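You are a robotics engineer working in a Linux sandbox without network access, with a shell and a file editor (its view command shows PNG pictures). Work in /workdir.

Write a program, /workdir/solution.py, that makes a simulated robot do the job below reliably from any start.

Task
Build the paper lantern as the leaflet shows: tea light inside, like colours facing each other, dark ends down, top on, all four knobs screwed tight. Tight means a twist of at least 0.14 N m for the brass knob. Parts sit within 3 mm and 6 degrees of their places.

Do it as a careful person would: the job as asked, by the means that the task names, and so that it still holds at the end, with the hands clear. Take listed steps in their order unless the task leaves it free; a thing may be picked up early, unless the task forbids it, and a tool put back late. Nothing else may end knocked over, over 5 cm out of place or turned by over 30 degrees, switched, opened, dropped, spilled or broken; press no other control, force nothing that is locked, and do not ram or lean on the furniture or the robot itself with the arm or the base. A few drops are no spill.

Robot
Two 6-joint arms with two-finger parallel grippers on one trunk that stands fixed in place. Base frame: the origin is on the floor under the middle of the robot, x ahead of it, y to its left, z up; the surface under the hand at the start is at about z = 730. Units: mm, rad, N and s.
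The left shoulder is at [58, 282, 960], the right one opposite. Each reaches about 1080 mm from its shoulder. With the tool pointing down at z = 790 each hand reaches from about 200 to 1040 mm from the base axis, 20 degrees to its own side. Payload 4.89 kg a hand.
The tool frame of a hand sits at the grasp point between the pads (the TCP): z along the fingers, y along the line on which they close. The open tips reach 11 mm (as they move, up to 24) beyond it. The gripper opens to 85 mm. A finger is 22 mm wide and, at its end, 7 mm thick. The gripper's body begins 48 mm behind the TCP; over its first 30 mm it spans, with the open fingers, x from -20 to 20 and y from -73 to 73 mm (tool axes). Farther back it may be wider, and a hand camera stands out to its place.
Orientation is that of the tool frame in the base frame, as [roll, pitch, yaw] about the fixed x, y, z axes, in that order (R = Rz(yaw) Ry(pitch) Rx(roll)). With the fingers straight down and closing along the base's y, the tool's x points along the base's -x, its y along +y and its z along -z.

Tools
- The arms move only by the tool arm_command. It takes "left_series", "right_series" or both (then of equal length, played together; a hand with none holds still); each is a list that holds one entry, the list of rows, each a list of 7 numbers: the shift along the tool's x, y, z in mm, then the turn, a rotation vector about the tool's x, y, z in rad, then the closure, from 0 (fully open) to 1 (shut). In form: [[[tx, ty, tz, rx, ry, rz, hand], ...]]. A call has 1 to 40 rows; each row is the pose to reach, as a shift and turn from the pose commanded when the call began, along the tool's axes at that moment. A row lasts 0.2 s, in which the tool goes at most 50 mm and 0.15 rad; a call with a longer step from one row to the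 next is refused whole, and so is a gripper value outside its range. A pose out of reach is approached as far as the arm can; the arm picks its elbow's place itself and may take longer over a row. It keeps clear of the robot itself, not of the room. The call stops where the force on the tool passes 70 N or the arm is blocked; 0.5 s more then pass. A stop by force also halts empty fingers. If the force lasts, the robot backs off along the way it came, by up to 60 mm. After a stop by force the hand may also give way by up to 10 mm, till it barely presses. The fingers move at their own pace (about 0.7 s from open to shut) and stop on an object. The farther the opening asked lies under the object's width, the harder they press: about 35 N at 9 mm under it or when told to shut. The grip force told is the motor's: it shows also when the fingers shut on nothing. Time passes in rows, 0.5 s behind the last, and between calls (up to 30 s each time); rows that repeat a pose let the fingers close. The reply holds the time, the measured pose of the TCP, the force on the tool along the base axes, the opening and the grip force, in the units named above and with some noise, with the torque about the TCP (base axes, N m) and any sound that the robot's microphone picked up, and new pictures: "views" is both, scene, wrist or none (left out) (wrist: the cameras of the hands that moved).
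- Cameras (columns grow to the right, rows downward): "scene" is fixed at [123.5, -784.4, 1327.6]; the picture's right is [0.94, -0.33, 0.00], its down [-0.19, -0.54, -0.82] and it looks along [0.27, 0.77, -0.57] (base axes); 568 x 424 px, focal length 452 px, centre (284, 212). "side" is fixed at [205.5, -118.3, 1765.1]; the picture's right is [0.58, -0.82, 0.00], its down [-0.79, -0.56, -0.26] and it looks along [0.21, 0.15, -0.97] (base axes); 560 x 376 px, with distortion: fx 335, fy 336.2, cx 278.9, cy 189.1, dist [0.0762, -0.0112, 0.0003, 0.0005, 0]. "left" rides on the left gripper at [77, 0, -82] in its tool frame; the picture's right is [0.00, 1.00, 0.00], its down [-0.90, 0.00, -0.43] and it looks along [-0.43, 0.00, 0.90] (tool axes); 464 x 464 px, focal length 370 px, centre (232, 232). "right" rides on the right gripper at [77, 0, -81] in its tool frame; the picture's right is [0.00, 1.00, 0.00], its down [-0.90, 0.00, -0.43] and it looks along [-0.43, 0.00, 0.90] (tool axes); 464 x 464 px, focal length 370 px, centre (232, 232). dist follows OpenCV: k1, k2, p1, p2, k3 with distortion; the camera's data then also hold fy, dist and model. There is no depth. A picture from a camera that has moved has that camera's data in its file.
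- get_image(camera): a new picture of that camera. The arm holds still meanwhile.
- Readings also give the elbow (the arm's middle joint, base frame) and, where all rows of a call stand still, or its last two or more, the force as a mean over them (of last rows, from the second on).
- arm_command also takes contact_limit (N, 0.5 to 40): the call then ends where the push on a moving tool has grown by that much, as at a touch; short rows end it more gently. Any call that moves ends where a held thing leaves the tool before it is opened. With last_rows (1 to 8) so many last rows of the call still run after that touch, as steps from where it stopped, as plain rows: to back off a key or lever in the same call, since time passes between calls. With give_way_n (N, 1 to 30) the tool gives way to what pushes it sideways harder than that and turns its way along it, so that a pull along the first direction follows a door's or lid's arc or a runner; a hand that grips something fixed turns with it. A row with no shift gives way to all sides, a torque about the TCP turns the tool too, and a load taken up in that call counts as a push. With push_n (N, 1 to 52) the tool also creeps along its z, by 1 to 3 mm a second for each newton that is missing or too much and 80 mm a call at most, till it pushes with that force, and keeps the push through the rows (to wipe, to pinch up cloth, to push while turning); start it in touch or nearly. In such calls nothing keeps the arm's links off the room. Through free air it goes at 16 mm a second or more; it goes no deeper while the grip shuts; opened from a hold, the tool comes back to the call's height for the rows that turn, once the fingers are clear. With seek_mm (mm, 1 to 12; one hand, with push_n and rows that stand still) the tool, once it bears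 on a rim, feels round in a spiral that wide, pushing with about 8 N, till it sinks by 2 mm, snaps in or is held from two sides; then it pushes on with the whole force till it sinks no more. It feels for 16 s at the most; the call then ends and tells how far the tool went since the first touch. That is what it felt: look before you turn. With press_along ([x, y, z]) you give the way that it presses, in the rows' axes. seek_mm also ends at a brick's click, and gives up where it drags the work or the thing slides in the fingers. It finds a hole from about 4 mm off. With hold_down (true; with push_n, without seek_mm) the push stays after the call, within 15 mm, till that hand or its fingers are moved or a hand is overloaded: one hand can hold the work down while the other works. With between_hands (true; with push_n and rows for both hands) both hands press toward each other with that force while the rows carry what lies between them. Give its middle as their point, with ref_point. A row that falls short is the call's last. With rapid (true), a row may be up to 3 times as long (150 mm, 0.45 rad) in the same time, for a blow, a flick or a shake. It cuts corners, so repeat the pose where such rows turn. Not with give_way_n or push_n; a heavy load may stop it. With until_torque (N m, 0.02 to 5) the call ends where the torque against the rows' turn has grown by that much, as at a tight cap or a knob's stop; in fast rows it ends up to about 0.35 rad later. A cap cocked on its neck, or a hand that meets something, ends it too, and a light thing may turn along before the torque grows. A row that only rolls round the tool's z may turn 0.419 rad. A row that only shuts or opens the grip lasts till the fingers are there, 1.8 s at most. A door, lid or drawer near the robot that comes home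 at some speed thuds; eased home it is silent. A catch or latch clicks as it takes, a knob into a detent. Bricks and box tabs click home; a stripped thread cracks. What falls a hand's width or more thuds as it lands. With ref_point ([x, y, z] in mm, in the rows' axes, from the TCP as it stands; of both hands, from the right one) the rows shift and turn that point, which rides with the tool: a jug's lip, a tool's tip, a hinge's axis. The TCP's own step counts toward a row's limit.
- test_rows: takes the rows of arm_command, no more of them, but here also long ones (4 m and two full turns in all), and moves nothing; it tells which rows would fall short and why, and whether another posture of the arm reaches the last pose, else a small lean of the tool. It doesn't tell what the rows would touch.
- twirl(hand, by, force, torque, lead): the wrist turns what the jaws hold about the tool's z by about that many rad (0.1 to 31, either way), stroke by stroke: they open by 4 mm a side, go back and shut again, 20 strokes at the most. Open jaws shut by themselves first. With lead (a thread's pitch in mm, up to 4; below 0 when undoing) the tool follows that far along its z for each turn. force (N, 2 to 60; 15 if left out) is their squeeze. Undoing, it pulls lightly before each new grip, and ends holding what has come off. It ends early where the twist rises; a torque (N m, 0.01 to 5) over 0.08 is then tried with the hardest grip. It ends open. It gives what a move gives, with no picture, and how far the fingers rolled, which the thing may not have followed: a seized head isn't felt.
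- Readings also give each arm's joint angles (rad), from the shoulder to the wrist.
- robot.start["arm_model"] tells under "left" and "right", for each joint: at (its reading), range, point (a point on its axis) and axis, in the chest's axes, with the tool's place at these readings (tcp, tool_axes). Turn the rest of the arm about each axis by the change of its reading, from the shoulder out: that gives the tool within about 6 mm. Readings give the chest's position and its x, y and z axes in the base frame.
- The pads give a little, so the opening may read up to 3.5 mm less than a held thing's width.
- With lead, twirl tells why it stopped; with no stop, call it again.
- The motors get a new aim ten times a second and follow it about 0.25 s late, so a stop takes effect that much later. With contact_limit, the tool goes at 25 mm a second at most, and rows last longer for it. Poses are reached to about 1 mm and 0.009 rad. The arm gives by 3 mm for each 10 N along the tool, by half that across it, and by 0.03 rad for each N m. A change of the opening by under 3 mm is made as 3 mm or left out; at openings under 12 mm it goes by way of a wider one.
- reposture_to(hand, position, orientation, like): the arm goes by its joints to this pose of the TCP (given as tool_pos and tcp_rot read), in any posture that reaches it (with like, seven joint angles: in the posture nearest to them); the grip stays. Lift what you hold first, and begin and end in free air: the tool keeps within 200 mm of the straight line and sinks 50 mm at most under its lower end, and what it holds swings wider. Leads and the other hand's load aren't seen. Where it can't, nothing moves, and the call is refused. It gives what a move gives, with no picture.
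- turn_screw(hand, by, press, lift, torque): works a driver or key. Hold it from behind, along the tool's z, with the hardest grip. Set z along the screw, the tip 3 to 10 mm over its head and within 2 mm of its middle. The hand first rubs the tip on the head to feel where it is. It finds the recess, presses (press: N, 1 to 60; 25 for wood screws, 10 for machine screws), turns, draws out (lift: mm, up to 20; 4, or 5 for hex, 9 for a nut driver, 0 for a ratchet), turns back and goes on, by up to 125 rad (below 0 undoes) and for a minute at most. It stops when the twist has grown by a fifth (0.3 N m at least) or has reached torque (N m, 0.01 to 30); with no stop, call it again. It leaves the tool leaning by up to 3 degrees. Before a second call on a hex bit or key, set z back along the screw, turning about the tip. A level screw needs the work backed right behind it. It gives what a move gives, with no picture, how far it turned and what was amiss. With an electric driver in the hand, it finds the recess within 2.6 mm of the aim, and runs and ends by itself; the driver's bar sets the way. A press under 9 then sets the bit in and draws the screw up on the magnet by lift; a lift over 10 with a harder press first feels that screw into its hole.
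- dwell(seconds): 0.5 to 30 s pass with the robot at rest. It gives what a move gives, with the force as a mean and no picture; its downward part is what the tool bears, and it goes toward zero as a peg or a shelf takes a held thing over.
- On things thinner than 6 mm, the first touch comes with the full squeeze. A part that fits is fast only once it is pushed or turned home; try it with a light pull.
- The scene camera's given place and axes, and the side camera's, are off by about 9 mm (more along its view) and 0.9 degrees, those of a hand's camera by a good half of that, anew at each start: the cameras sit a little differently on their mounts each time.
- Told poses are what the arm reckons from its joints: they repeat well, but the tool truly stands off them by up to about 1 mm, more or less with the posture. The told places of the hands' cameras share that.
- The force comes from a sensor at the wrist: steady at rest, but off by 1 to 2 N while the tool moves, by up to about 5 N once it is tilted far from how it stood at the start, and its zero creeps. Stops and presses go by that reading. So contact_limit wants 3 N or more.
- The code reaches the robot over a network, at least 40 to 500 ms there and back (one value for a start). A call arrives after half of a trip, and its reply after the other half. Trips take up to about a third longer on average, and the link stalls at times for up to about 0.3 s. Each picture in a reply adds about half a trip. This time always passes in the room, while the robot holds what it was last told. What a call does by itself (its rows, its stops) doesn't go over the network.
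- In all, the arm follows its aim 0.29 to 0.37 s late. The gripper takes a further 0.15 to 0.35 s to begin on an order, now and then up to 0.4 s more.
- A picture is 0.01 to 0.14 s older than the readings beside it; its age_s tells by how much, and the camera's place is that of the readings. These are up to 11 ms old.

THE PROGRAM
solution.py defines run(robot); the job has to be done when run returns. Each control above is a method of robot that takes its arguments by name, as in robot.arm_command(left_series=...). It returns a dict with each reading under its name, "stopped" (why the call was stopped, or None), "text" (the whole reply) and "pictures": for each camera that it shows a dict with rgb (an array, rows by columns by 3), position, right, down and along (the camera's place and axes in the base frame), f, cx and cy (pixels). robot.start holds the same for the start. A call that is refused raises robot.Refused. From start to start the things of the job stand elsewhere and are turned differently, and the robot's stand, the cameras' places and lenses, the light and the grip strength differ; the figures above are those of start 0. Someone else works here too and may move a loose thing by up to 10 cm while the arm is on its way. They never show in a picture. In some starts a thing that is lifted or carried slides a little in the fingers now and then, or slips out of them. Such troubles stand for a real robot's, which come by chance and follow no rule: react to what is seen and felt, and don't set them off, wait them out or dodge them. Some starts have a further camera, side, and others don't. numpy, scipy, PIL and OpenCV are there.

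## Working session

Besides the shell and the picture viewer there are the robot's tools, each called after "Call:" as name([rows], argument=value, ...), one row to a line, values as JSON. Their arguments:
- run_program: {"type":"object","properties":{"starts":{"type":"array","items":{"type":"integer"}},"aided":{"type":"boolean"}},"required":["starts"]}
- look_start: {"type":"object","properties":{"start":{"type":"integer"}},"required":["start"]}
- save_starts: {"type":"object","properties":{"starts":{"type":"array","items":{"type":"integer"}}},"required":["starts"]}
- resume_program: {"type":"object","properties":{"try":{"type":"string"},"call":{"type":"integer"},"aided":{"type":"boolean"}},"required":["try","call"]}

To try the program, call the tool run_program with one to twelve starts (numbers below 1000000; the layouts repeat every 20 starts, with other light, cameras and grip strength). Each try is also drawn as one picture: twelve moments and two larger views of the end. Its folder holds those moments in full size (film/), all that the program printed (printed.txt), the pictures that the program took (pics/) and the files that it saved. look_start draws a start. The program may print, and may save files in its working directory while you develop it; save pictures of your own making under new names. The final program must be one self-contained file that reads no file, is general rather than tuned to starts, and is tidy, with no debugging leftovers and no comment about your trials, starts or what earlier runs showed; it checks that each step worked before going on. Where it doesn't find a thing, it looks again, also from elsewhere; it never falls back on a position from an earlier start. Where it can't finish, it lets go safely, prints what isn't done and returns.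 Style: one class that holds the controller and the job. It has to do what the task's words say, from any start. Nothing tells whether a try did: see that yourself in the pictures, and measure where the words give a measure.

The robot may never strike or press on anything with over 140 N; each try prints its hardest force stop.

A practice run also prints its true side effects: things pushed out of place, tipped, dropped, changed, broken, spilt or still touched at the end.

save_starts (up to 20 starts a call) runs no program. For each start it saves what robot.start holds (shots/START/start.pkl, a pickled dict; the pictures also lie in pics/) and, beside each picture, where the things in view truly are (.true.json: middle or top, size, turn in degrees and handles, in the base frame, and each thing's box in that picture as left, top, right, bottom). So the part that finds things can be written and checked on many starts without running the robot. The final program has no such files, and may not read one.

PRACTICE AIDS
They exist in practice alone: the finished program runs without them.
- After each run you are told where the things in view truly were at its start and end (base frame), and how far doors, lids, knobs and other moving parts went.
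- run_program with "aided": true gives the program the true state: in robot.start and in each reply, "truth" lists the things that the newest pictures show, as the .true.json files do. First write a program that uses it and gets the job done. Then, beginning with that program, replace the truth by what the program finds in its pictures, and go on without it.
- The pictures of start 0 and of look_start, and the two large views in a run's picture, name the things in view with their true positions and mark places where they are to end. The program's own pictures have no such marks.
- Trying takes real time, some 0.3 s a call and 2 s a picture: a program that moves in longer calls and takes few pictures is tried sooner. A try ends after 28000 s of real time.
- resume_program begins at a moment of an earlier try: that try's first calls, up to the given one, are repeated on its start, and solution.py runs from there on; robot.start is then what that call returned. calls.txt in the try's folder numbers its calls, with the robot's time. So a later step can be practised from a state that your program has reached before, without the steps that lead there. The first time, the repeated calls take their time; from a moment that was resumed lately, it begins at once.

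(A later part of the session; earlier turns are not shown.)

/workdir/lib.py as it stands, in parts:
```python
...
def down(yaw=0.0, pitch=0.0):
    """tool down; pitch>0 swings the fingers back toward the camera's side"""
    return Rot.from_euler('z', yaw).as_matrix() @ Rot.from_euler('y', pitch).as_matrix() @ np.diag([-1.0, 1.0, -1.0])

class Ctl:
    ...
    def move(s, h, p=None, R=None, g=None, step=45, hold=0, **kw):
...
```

Call:
run_program(starts=[0], aided=true)

```text
start 0: the program ran to its end; ended at 50 s after 34 calls; force stops 0; side effects: none; picture: runs/002_start0/film.png
truly, at the start (base frame, mm): lantern base middle [368.0, -22.0, 802.0], turned -113.0 degrees; battery tea light middle [396.0, -275.0, 756.0], turned -93.0 degrees; grooved post middle [465.0, -203.0, 793.0], turned -93.0 degrees; grooved post middle [462.0, -253.0, 793.0], turned -93.0 degrees; grooved post middle [460.0, -303.0, 793.0], turned -93.0 degrees; grooved post middle [457.0, -353.0, 793.0], turned -93.0 degrees; orange paper panel middle [316.0, 176.0, 790.0], turned -87.0 degrees; pink paper panel middle [361.0, 178.0, 790.0], turned -87.0 degrees; orange paper panel middle [406.0, 180.0, 790.0], turned -87.0 degrees; pink paper panel middle [451.0, 182.0, 790.0], turned -87.0 degrees; lantern top middle [546.0, 3.0, 753.0], turned -92.0 degrees; brass knob middle [338.0, -197.0, 749.0], turned -93.0 degrees; brass knob middle [545.0, -250.0, 741.0], turned 116.0 degrees; brass knob middle [239.0, -392.0, 741.0], turned -152.0 degrees; brass knob middle [225.0, -326.0, 741.0], turned 133.0 degrees; post holder middle [399.0, -275.0, 749.0], turned -93.0 degrees
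truly, at the end (base frame, mm): lantern base middle [368.0, -22.0, 802.0], turned -113.0 degrees; battery tea light middle [396.0, -275.0, 756.0], turned -93.0 degrees; grooved post middle [465.0, -203.0, 793.0], turned -93.0 degrees; grooved post middle [462.0, -253.0, 793.0], turned -93.0 degrees; grooved post middle [460.0, -303.0, 793.0], turned -93.0 degrees; grooved post middle [457.0, -353.0, 793.0], turned -93.0 degrees; orange paper panel middle [316.0, 176.0, 790.0], turned -87.0 degrees; pink paper panel middle [361.0, 178.0, 790.0], turned -87.0 degrees; orange paper panel middle [406.0, 180.0, 790.0], turned -87.0 degrees; pink paper panel middle [451.0, 182.0, 790.0], turned -87.0 degrees; lantern top middle [546.0, 3.0, 753.0], turned -92.0 degrees; brass knob middle [338.0, -197.0, 749.0], turned -93.0 degrees; brass knob middle [545.0, -250.0, 741.0], turned 116.0 degrees; brass knob middle [239.0, -392.0, 741.0], turned -152.0 degrees; brass knob middle [225.0, -326.0, 741.0], turned 133.0 degrees; panel holder middle [384.0, 179.0, 748.0], turned -87.0 degrees
.3 1060.2] [0.339, 0.089, 0.0, 1.864, 2.377, 1.712, 0.311]
t: 2.1
left_tool_pos: [618.5, 277.4, 1035.6]
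left_tcp_rot: [-3.142, 0.002, -3.141]
left_contact_force: [0.2, -0.1, 0.1]
left_mean force: [0.17, -0.25, -0.03]
left_torque: [0.02, 0.05, 0.0]
left_grip_width: 85.2
left_grasp_force: 0.0
left_joint angles: [0.016, 0.192, 0.0, 1.635, 1.829, 1.571, 0.016]
left_elbow: [141.0, 412.2, 1376.9]
right_tool_pos: [584.3, -129.3, 1060.2]
right_tcp_rot: [3.138, 0.447, 3.138]
right_contact_force: [0.0, 0.0, 0.1]
right_mean force: [0.61, 0.66, 0.45]
right_torque: [0.05, 0.06, 0.01]
right_grip_width: 85.2
right_grasp_force: 0.0
right_joint angles: [0.339, 0.089, 0.0, 1.864, 2.377, 1.712, 0.311]
right_elbow: [93.1, -401.0, 1383.0]
right joints allow a turn about the tool's z of: [2.618, -3.316]
chest position: [0.0, 0.1, 959.9]
chest axes: [[1.0, 0.0, 0.0], [0.0, 1.0, 0.0], [0.0, 0.0, 1.0]]
right [ 685.  -160.   969.7] [ 684.9 -159.6  969.7] [0.232, 0.353, 0.0, 1.796, 2.587, 1.672, 0.213]
right [685.  -40.  969.7] [684.6 -39.4 969.9] [0.424, 0.478, 0.0, 1.599, 2.491, 1.752, 0.387]
right [685.   80.  969.7] [684.5  80.1 969.8] [0.581, 0.641, 0.0, 1.325, 2.347, 1.813, 0.536]
right [580.7   3.  893. ] [580.9   3.3 893.7] [0.417, 0.716, 0.0, 1.189, 1.501, 1.398, 0.38]
right [527.   3. 848.] [526.8   3.3 848.3] [0.522, 0.508, 0.0, 1.724, 2.231, 1.571, 0.52]
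right [527.   3. 948.] [527.1   3.5 948.3] [0.522, 0.386, 0.0, 1.614, 1.998, 1.571, 0.52]
right [402.7 -22.  923. ] [402.3 -21.9 923.3] [0.504, 0.34, 0.0, 1.709, 1.658, 1.365, 0.461]
right [347. -22. 918.] [347.1 -22.2 918.1] [0.668, 0.115, 0.0, 2.058, 2.171, 1.569, 0.665]
right [ 457. -275.  918.] [ 457.  -275.2  918.2] [0.026, -0.047, 0.0, 2.227, 2.178, 1.569, 0.023]
right [ 494.7 -275.   883. ] [ 494.5 -275.   882.5] [0.019, 0.3, 0.0, 1.873, 1.737, 1.56, 0.014]
right [ 357. -275.  908.] [ 356.3 -275.   907.8] [0.035, -0.302, 0.0, 2.456, 2.157, 1.569, 0.033]
right [ 347. -245.  798.] [ 346.3 -245.2  798.2] [0.136, 0.047, 0.0, 2.597, 2.644, 1.571, 0.133]
right [ 247. -350.  798.] [ 296.  -297.9  797.5] [-0.054, -0.155, 0.0, 2.779, 2.627, 1.569, -0.058]
right [ 247. -350. 1018.] [ 296.1 -298.2 1017.5] [-0.056, -0.663, 0.0, 2.325, 1.662, 1.569, -0.059]
left [337. 180. 918.] [336.5 179.8 918.6] [0.34, -0.206, 0.0, 2.36, 2.154, 1.571, 0.34]
left [419.7 180.  893. ] [419.2 180.3 892.9] [0.218, 0.211, 0.0, 1.96, 1.74, 1.478, 0.197]
left [390.4 213.2 918. ] [390.3 213.2 918. ] [0.208, -0.136, 0.0, 2.306, 2.169, 1.571, -1.286]
```

```bash
cd /workdir; cat > mont.py <<'EOF'
import sys, cv2, numpy as np
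out, cols, sc = sys.argv[1], int(sys.argv[2]), float(sys.argv[3])
ims=[]
for f in sys.argv[4:]:
    im=cv2.imread(f)
    im=cv2.resize(im,None,fx=sc,fy=sc,interpolation=cv2.INTER_CUBIC if sc>1 else cv2.INTER_AREA)
    cv2.putText(im,f.split('/')[-1][:-4],(5,14),0,0.45,(0,255,255),1)
    ims.append(im)
H=max(i.shape[0] for i in ims);W=max(i.shape[1] for i in ims)
ims=[cv2.copyMakeBorder(i,0,H-i.shape[0],0,W-i.shape[1],0) for i in ims]
while len(ims)%cols: ims.append(ims[0]*0)
cv2.imwrite(out,np.vstack([np.hstack(ims[i:i+cols]) for i in range(0,len(ims),cols)]))
EOF
ls runs/002_start0 runs/002_start0/pics | head -60; cd runs/002_start0; python3 -c "
import cv2,numpy as np
ims=[cv2.resize(cv2.imread(f'x_leaf{i}.png')[::-1,::-1],None,fx=1.7,fy=1.7,interpolation=cv2.INTER_CUBIC) for i in range(4)]
cv2.imwrite('../../v/a.png',np.vstack([np.hstack(ims[:2]),np.hstack(ims[2:])]))
"
```

```text
runs/002_start0:
calls.txt
film
film.png
pics
printed.txt
solution.py
x_base0.pkl
x_base0.png
x_base1.pkl
x_base1.png
x_knob.pkl
x_knob.png
x_leaf0.pkl
x_leaf0.png
x_leaf1.pkl
x_leaf1.png
x_leaf2.pkl
x_leaf2.png
x_leaf3.pkl
x_leaf3.png
x_pan0.pkl
x_pan0.png
x_pan1.pkl
x_pan1.png
x_pan2.pkl
x_pan2.png
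x_post0.pkl
x_post0.png
x_post1.pkl
x_post1.png
x_post2.pkl
x_post2.png
x_tea.pkl
x_tea.png
x_top0.pkl
x_top0.png
x_top1.pkl
x_top1.png

runs/002_start0/pics:
000_left.json
000_left.png
000_right.json
000_right.png
000_scene.json
000_scene.png
000_side.json
000_side.png
002_right.json
002_right.png
004_right.json
004_right.png
007_right.json
007_right.png
009_right.json
009_right.png
012_right.json
012_right.png
014_right.json
```

View /workdir/v/a.png

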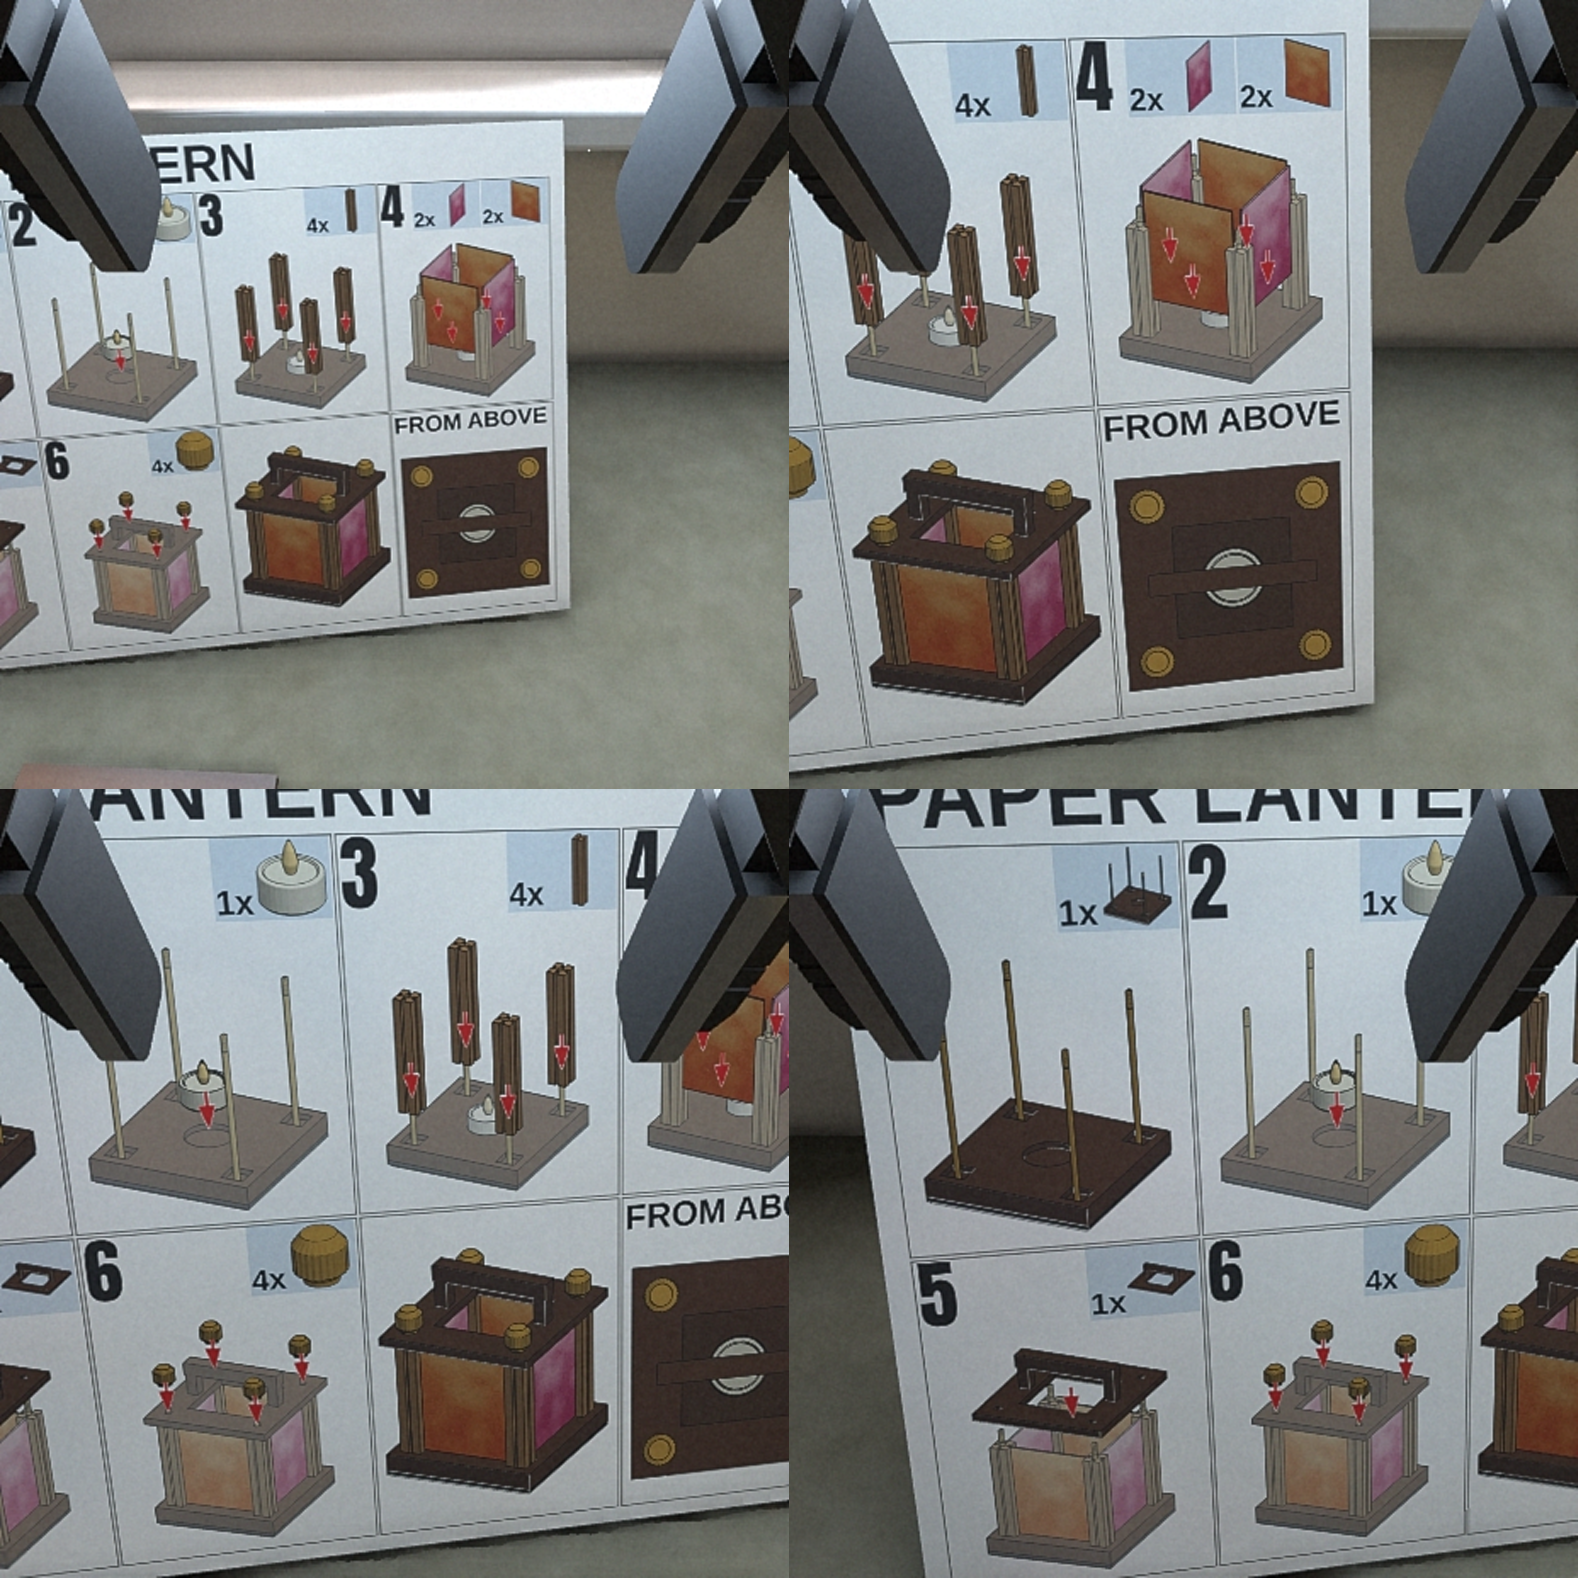

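```bash
cd /workdir/runs/002_start0; python3 ../../mont.py ../../v/a.png 3 1.35 x_top0.png x_top1.png x_base0.png x_base1.png x_post0.png x_post1.png;  python3 ../../mont.py ../../v/b.png 3 1.35 x_post2.png x_tea.png x_knob.png x_pan0.png x_pan1.png x_pan2.png; head -c 1500 printed.txt
```

```text
[{'name': 'lantern base', 'centre': [368.0, -22.0, 802.0], 'size': [136.0, 136.0, 145.0], 'yaw': -113.0, 'tilt': 0, 'foot_top_z': [730.0, 875.0]}, {'name': 'battery tea light', 'centre': [396.0, -275.0, 756.0], 'size': [38.0, 38.0, 36.0], 'yaw': -93.0, 'tilt': 0, 'foot_top_z': [738.0, 774.0]}, {'name': 'grooved post', 'centre': [465.0, -203.0, 793.0], 'size': [18.0, 18.0, 110.0], 'yaw': -93.0, 'tilt': 0, 'foot_top_z': [738.0, 848.0]}, {'name': 'grooved post', 'centre': [462.0, -253.0, 793.0], 'size': [18.0, 18.0, 110.0], 'yaw': -93.0, 'tilt': 0, 'foot_top_z': [738.0, 848.0]}, {'name': 'grooved post', 'centre': [460.0, -303.0, 793.0], 'size': [18.0, 18.0, 110.0], 'yaw': -93.0, 'tilt': 0, 'foot_top_z': [738.0, 848.0]}, {'name': 'grooved post', 'centre': [457.0, -353.0, 793.0], 'size': [18.0, 18.0, 110.0], 'yaw': -93.0, 'tilt': 0, 'foot_top_z': [738.0, 848.0]}, {'name': 'orange paper panel', 'centre': [316.0, 176.0, 790.0], 'size': [88.0, 2.0, 104.0], 'yaw': -87.0, 'tilt': 0, 'foot_top_z': [738.0, 842.0]}, {'name': 'pink paper panel', 'centre': [361.0, 178.0, 790.0], 'size': [88.0, 2.0, 104.0], 'yaw': -87.0, 'tilt': 0, 'foot_top_z': [738.0, 842.0]}, {'name': 'orange paper panel', 'centre': [406.0, 180.0, 790.0], 'size': [88.0, 2.0, 104.0], 'yaw': -87.0, 'tilt': 0, 'foot_top_z': [738.0, 842.0]}, {'name': 'pink paper panel', 'centre': [451.0, 182.0, 790.0], 'size': [88.0, 2.0, 104.0], 'yaw': -87.0, 'tilt': 0, 'foot_top_z': [738.0, 842.0]}, {'name': 'lantern top', 'centre': [546.0,
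```

View /workdir/v/a.png

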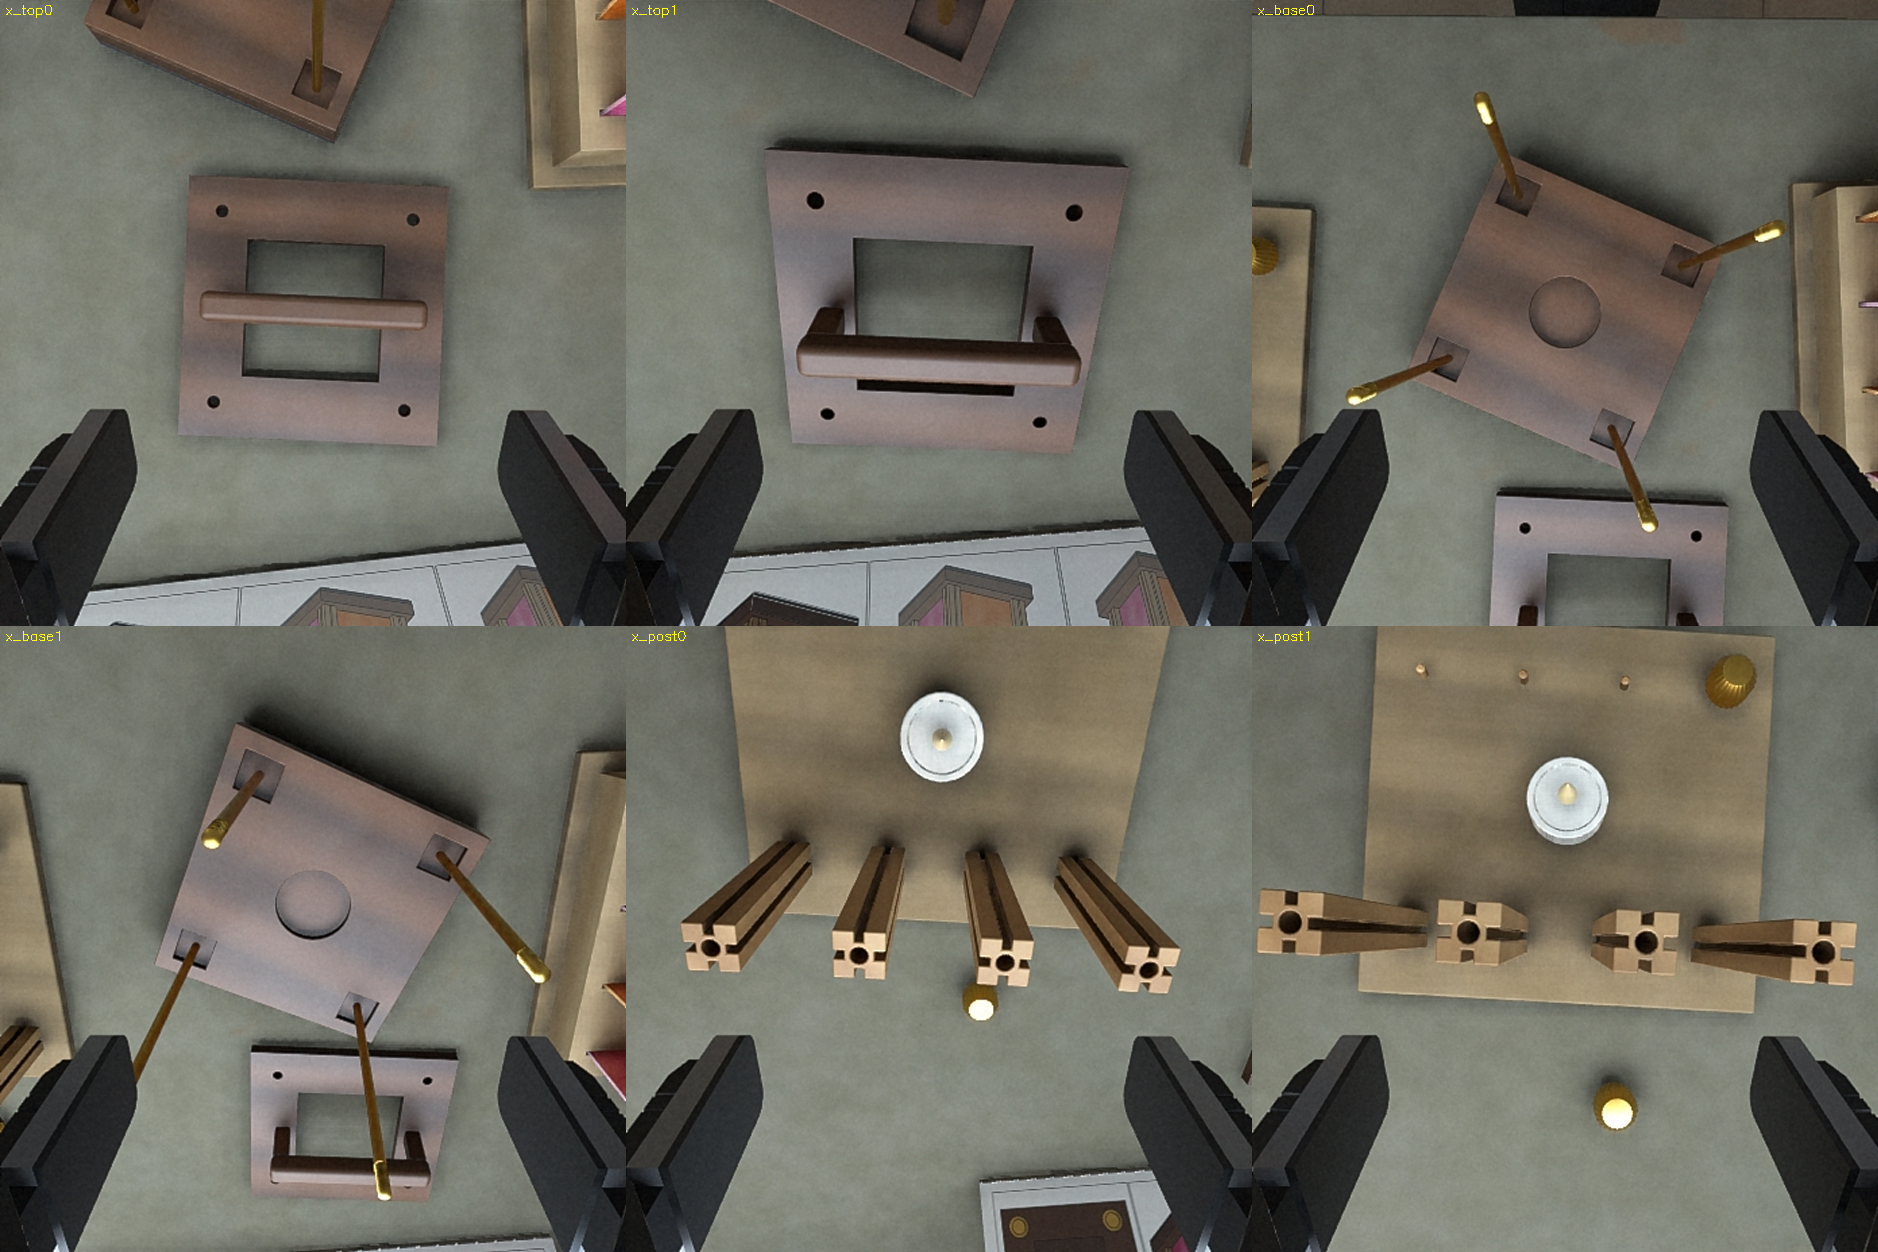

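View /workdir/v/b.png

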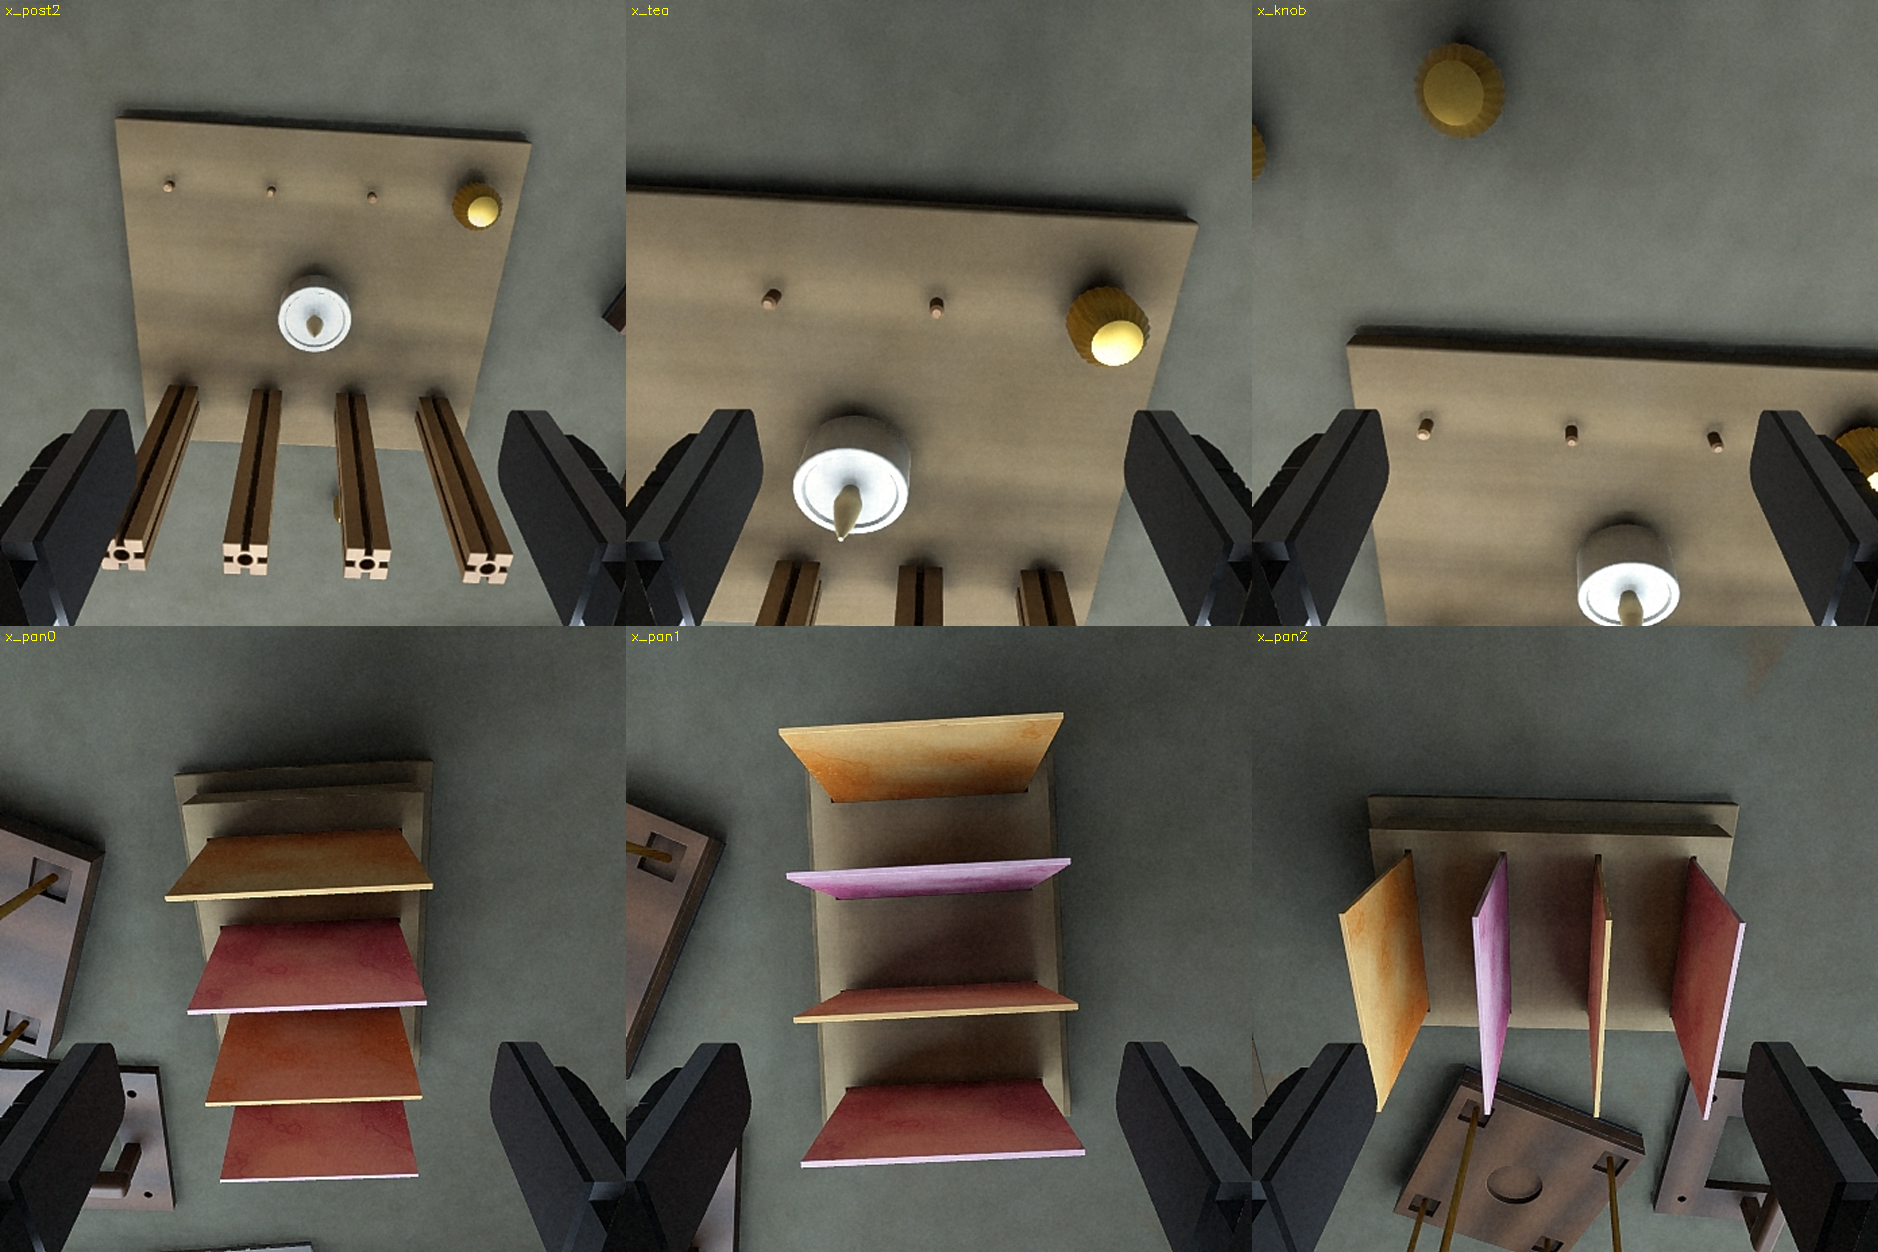

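```bash
cd /workdir; python3 mont.py v/a.png 5 0.68 $(for i in $(seq 0 19); do echo shots/$i/pics/000_side.png; done); python3 mont.py v/b.png 7 0.58 $(for i in $(seq 0 13); do echo shots/$i/pics/000_right.png shots/$i/pics/000_left.png; done); cat runs/002_start0/calls.txt | cut -c1-200 | sed -n 22,30p
```

```text
22 31.5 s arm_command
23 31.8 s get_image
24 34.0 s arm_command
25 34.4 s get_image
26 36.2 s arm_command
27 36.5 s get_image
28 39.1 s arm_command
29 42.1 s arm_command
30 42.4 s get_image
```

View /workdir/v/a.png

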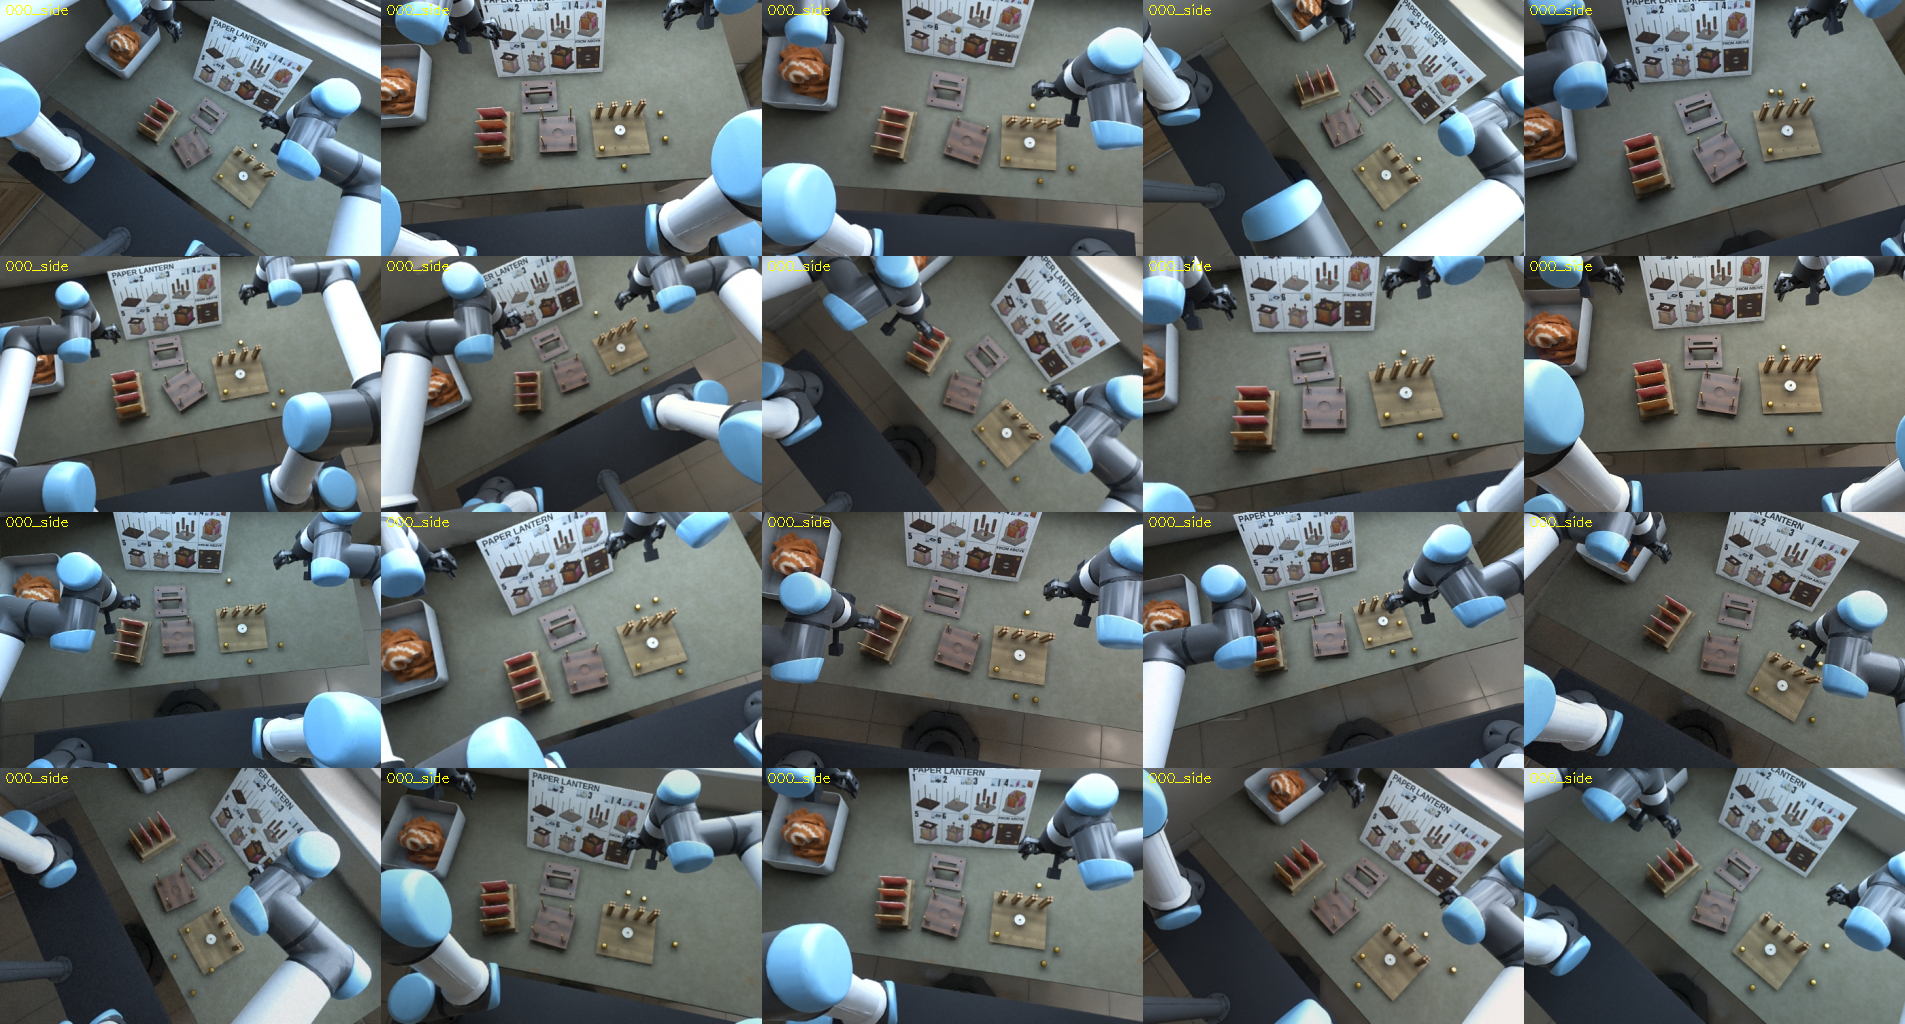

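View /workdir/v/b.png

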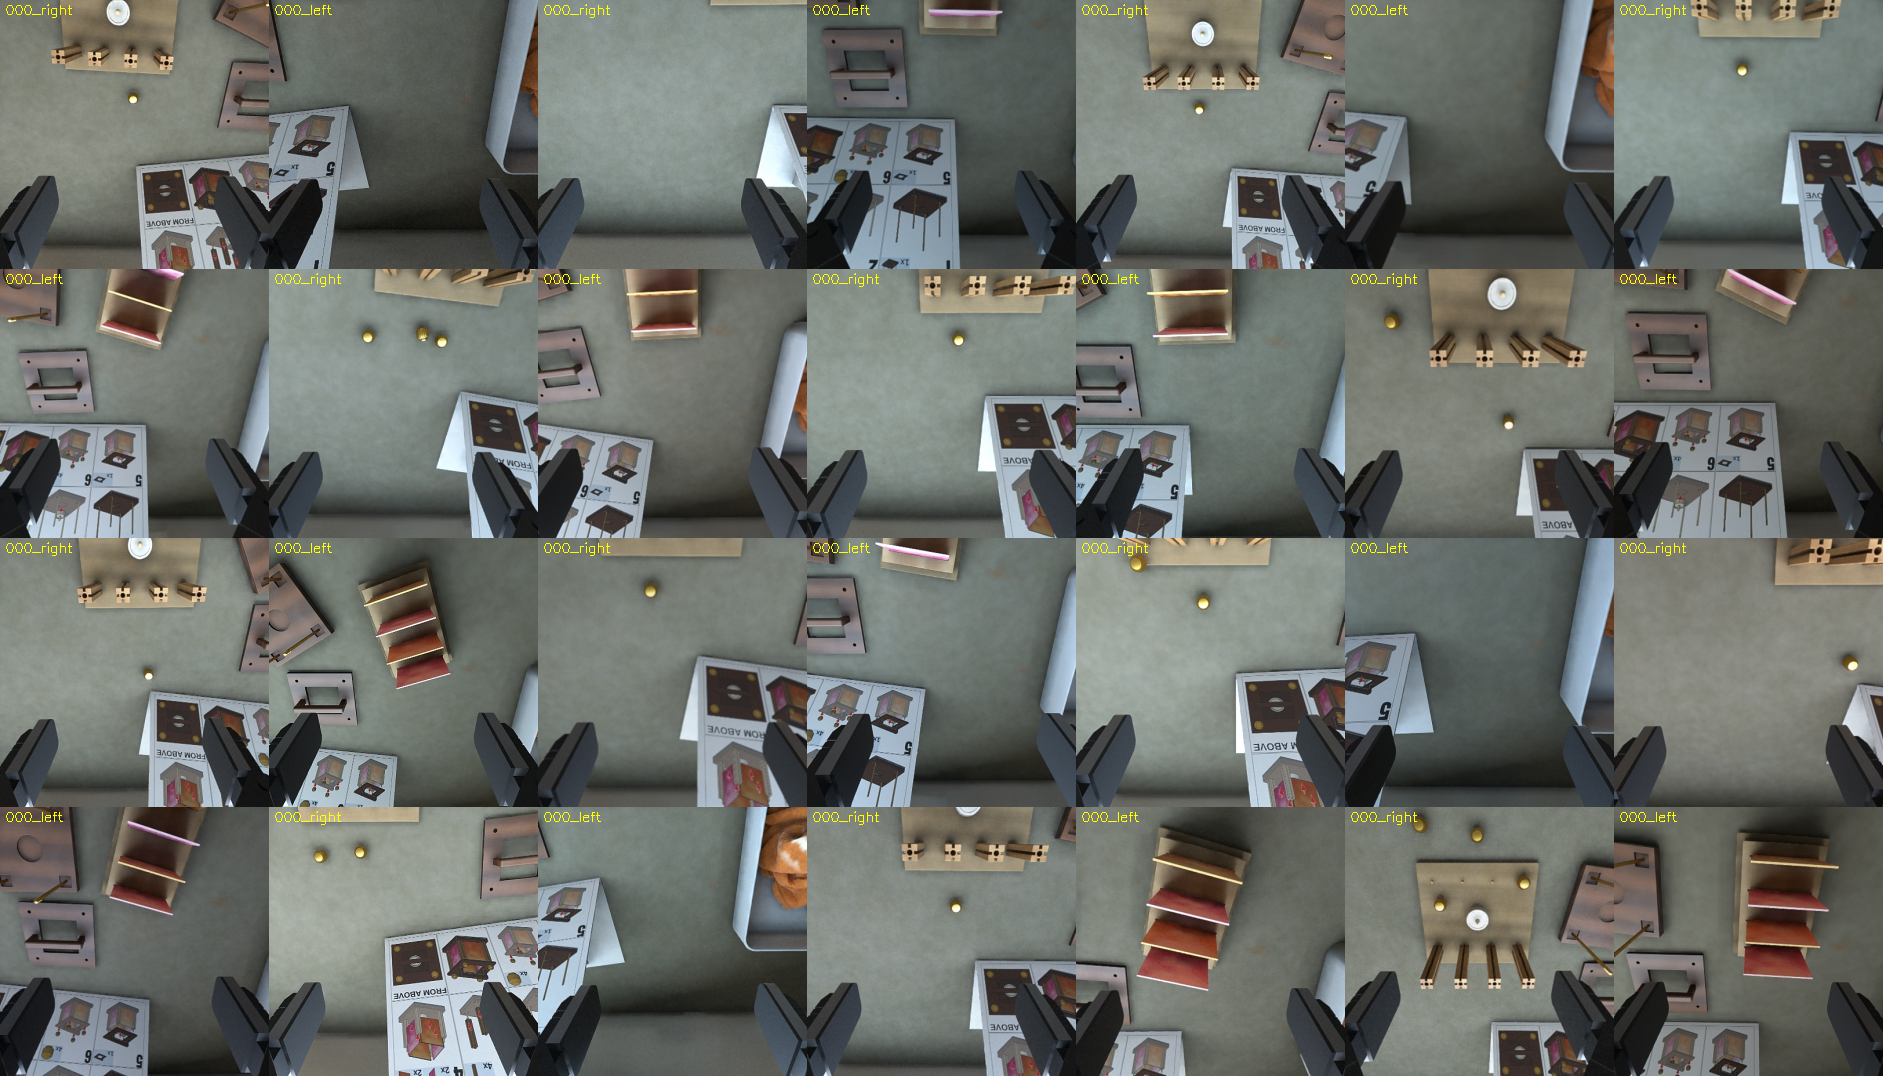

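```bash
cd /workdir; python3 -c "
import pickle, json, numpy as np, cv2
for i in range(20):
    things={}
    for c in ['scene','side','left','right']:
        t=json.load(open(f'shots/{i}/pics/000_{c}.true.json'))
        for th in t['things']:
            if 'size' in th: things[(th['name'],tuple(th['centre']))]=th
    for k,th in things.items():
        if th['tilt']!=0 or 'leaflet' in k[0] or k[0] not in ('lantern base','battery tea light','grooved post','orange paper panel','pink paper panel','lantern top','brass knob','post holder','panel holder'): print(i,{a:b for a,b in th.items() if a!='box'})
print([th for th in json.load(open('shots/3/pics/000_scene.true.json'))['things'] if 'holder' in th['name']])
r=pickle.load(open('runs/002_start0/x_knob.pkl','rb'))
print(r.keys()); print(r['text'])
"
```

```text
1 {'name': 'lantern leaflet', 'centre': [790.0, 11.0, 863.0], 'size': [420.0, 193.0, 265.0], 'yaw': -91.0, 'tilt': 0, 'foot_top_z': [730.0, 995.0]}
4 {'name': 'brass knob', 'centre': [636.0, -208.0, 740.0], 'size': [21.0, 21.0, 22.0], 'yaw': 104.0, 'tilt': 86, 'foot_top_z': [726.0, 754.0]}
5 {'name': 'brass knob', 'centre': [387.0, -383.0, 740.0], 'size': [21.0, 21.0, 22.0], 'yaw': -79.0, 'tilt': 86, 'foot_top_z': [726.0, 754.0]}
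11 {'name': 'lantern leaflet', 'centre': [767.0, 75.0, 863.0], 'size': [420.0, 193.0, 265.0], 'yaw': -81.0, 'tilt': 0, 'foot_top_z': [730.0, 995.0]}
[{'name': 'panel holder', 'centre': [485.0, 146.0, 748.0], 'size': [130.0, 190.0, 36.0], 'yaw': -106.0, 'tilt': 0, 'foot_top_z': [730.0, 766.0], 'box': [145, 294, 258, 419]}]
dict_keys(['stopped', 'text', 'taken', 'truth', 'pictures'])
taken
```

Call:
look_start(start=4)

```text
t: 0.0
left_tool_pos: [600.3, 322.2, 1073.0]
left_tcp_rot: [-3.141, 0.0, 3.141]
left_contact_force: [0.0, 0.0, 0.0]
left_torque: [0.0, 0.0, 0.0]
left_grip_width: 85.2
left_grasp_force: 0.1
left_joint angles: [-0.068, 0.11, 0.0, 1.634, 1.744, 1.571, -0.066]
left_elbow: [107.0, 416.0, 1381.8]
right_tool_pos: [672.0, -242.5, 1032.3]
right_tcp_rot: [-3.142, 0.0, -3.141]
right_contact_force: [0.0, 0.0, 0.0]
right_torque: [0.0, 0.0, 0.0]
right_grip_width: 85.2
right_grasp_force: 0.0
right_joint angles: [0.07, 0.337, 0.0, 1.456, 1.794, 1.571, 0.07]
right_elbow: [200.0, -403.1, 1361.1]
chest position: [0.0, 0.1, 959.9]
chest axes: [[1.0, 0.0, 0.0], [0.0, 1.0, 0.0], [0.0, 0.0, 1.0]]
pictures: runs/003_start4/pics/000_scene.png, runs/003_start4/pics/000_right.png, runs/003_start4/pics/000_left.png, runs/003_start4/pics/000_side.png
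```

```bash
cd /workdir; cat > ex2.py <<'EOF'

def look(c, h, target, dist, yaw, tilt, name, up=False):
    """camera looks at target from dist; tilt = angle of the view from vertical"""
    R = down(yaw, 0.4451 - tilt)
    along = R @ np.array([-0.43, 0, 0.903])
    pos = np.array(target) - dist*along
    p = pos - R @ np.array([77,0,-82.])
    if up:
        c.move(h, [*c.p[h][:2], 1000]); c.move(h, [*p[:2], 1000], R)
    r = c.move(h, p, R, hold=2)
    pic = c.r.get_image(camera=h)['pictures'][h]
    pickle.dump((r, pic), open(f'x_{name}.pkl','wb'))
    cv2.imwrite(f'x_{name}.png', pic['rgb'][:,:,::-1])
    print(name, p.round(1), r[h+'_tool_pos'], r[h+'_joint angles'], [l for l in r['text'].split('\n') if not l.startswith(('left_','right_','chest','t:'))])

def run(robot):
    c = Ctl(robot)
    T = [646,103,736]; B = [463,75,746]
    c.move('left', [500,450,1100])
    k=0
    for yaw, tilt, d in [(0,0,260),(0,0.445,260),(1.3,0.445,260),(2.6,0.445,260),(1.3,0,300),(-1.3,0.445,260),(-1.3,0.1,260),(-2.4,0.445,260),(0,0.7,330)]:
        look(c,'right',T,d,yaw,tilt,f'top{k}',up=abs(yaw)>2 or k==8); k+=1
    k=0
    for yaw, tilt, d in [(0,0,300),(0,0.445,300),(1.3,0.445,300),(2.6,0.445,300),(1.3,0,300),(-1.3,0.445,300),(-1.3,0.1,300),(0,0.7,330)]:
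        look(c,'right',B,d,yaw,tilt,f'base{k}',up=k==0); k+=1
    # rod tip
    a=np.radians(15); tip=np.array(B[:2])+np.array([[np.cos(a),-np.sin(a)],[np.sin(a),np.cos(a)]])@[-50,-50]
    look(c,'right',[*tip,870],70,0,1.2,'tip',up=True)
    look(c,'right',[543,-257,848],90,0,0.445,'post0',up=True)
    look(c,'right',[543,-257,848],70,0,0.9,'post1')
    look(c,'right',[636,-208,740],130,np.radians(-76),0.445,'lie0',up=True)
    look(c,'right',[642,-298,740],110,1.57,0.9,'knob0',up=True)
    look(c,'right',[636,-208,740],160,1.57,0.9,'lie1')
    look(c,'right',[487,-175,755],140,0,0.9,'tea0',up=True)
    c.move('right',[450,-200,1050],down())
    # the other hand
    c.move('left',[450,200,950],down(), g=0.75)
    look(c,'right',[430,200,1020],330,1.57,1.57,'hand0')
    c.move('left',[450,200,950],down(-1.57), g=0.75)
    look(c,'right',[450,200,1020],330,1.57,1.57,'hand1')
    c.move('left',g=1.0,hold=4)
    look(c,'right',[450,200,1020],330,1.57,1.57,'hand2')
    c.move('left',g=0.0,hold=4)
    look(c,'right',[450,200,1020],330,1.57,1.57,'hand3')
    c.move('right',[450,-200,1050],down())
    c.move('left',[450,400,1050],down())
    for tgt in ([225,-326,755],[239,-392,755],[250,-387,755],[280,-344,755],[265,-236,755]):
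        for yaw in (0,1.57,-1.57,3.0):
            R=down(yaw); 
            row=[*(c.R['right'].T@(np.array(tgt)-c.p['right'])),*Rot.from_matrix(c.R['right'].T@R).as_rotvec(),0]
            r=robot.test_rows(right_series=[[list(map(float,row))]])
            print(tgt,yaw,r['text'])
    print(r)
EOF
cat lib.py ex2.py > solution.py
```

```text
(no output)
```

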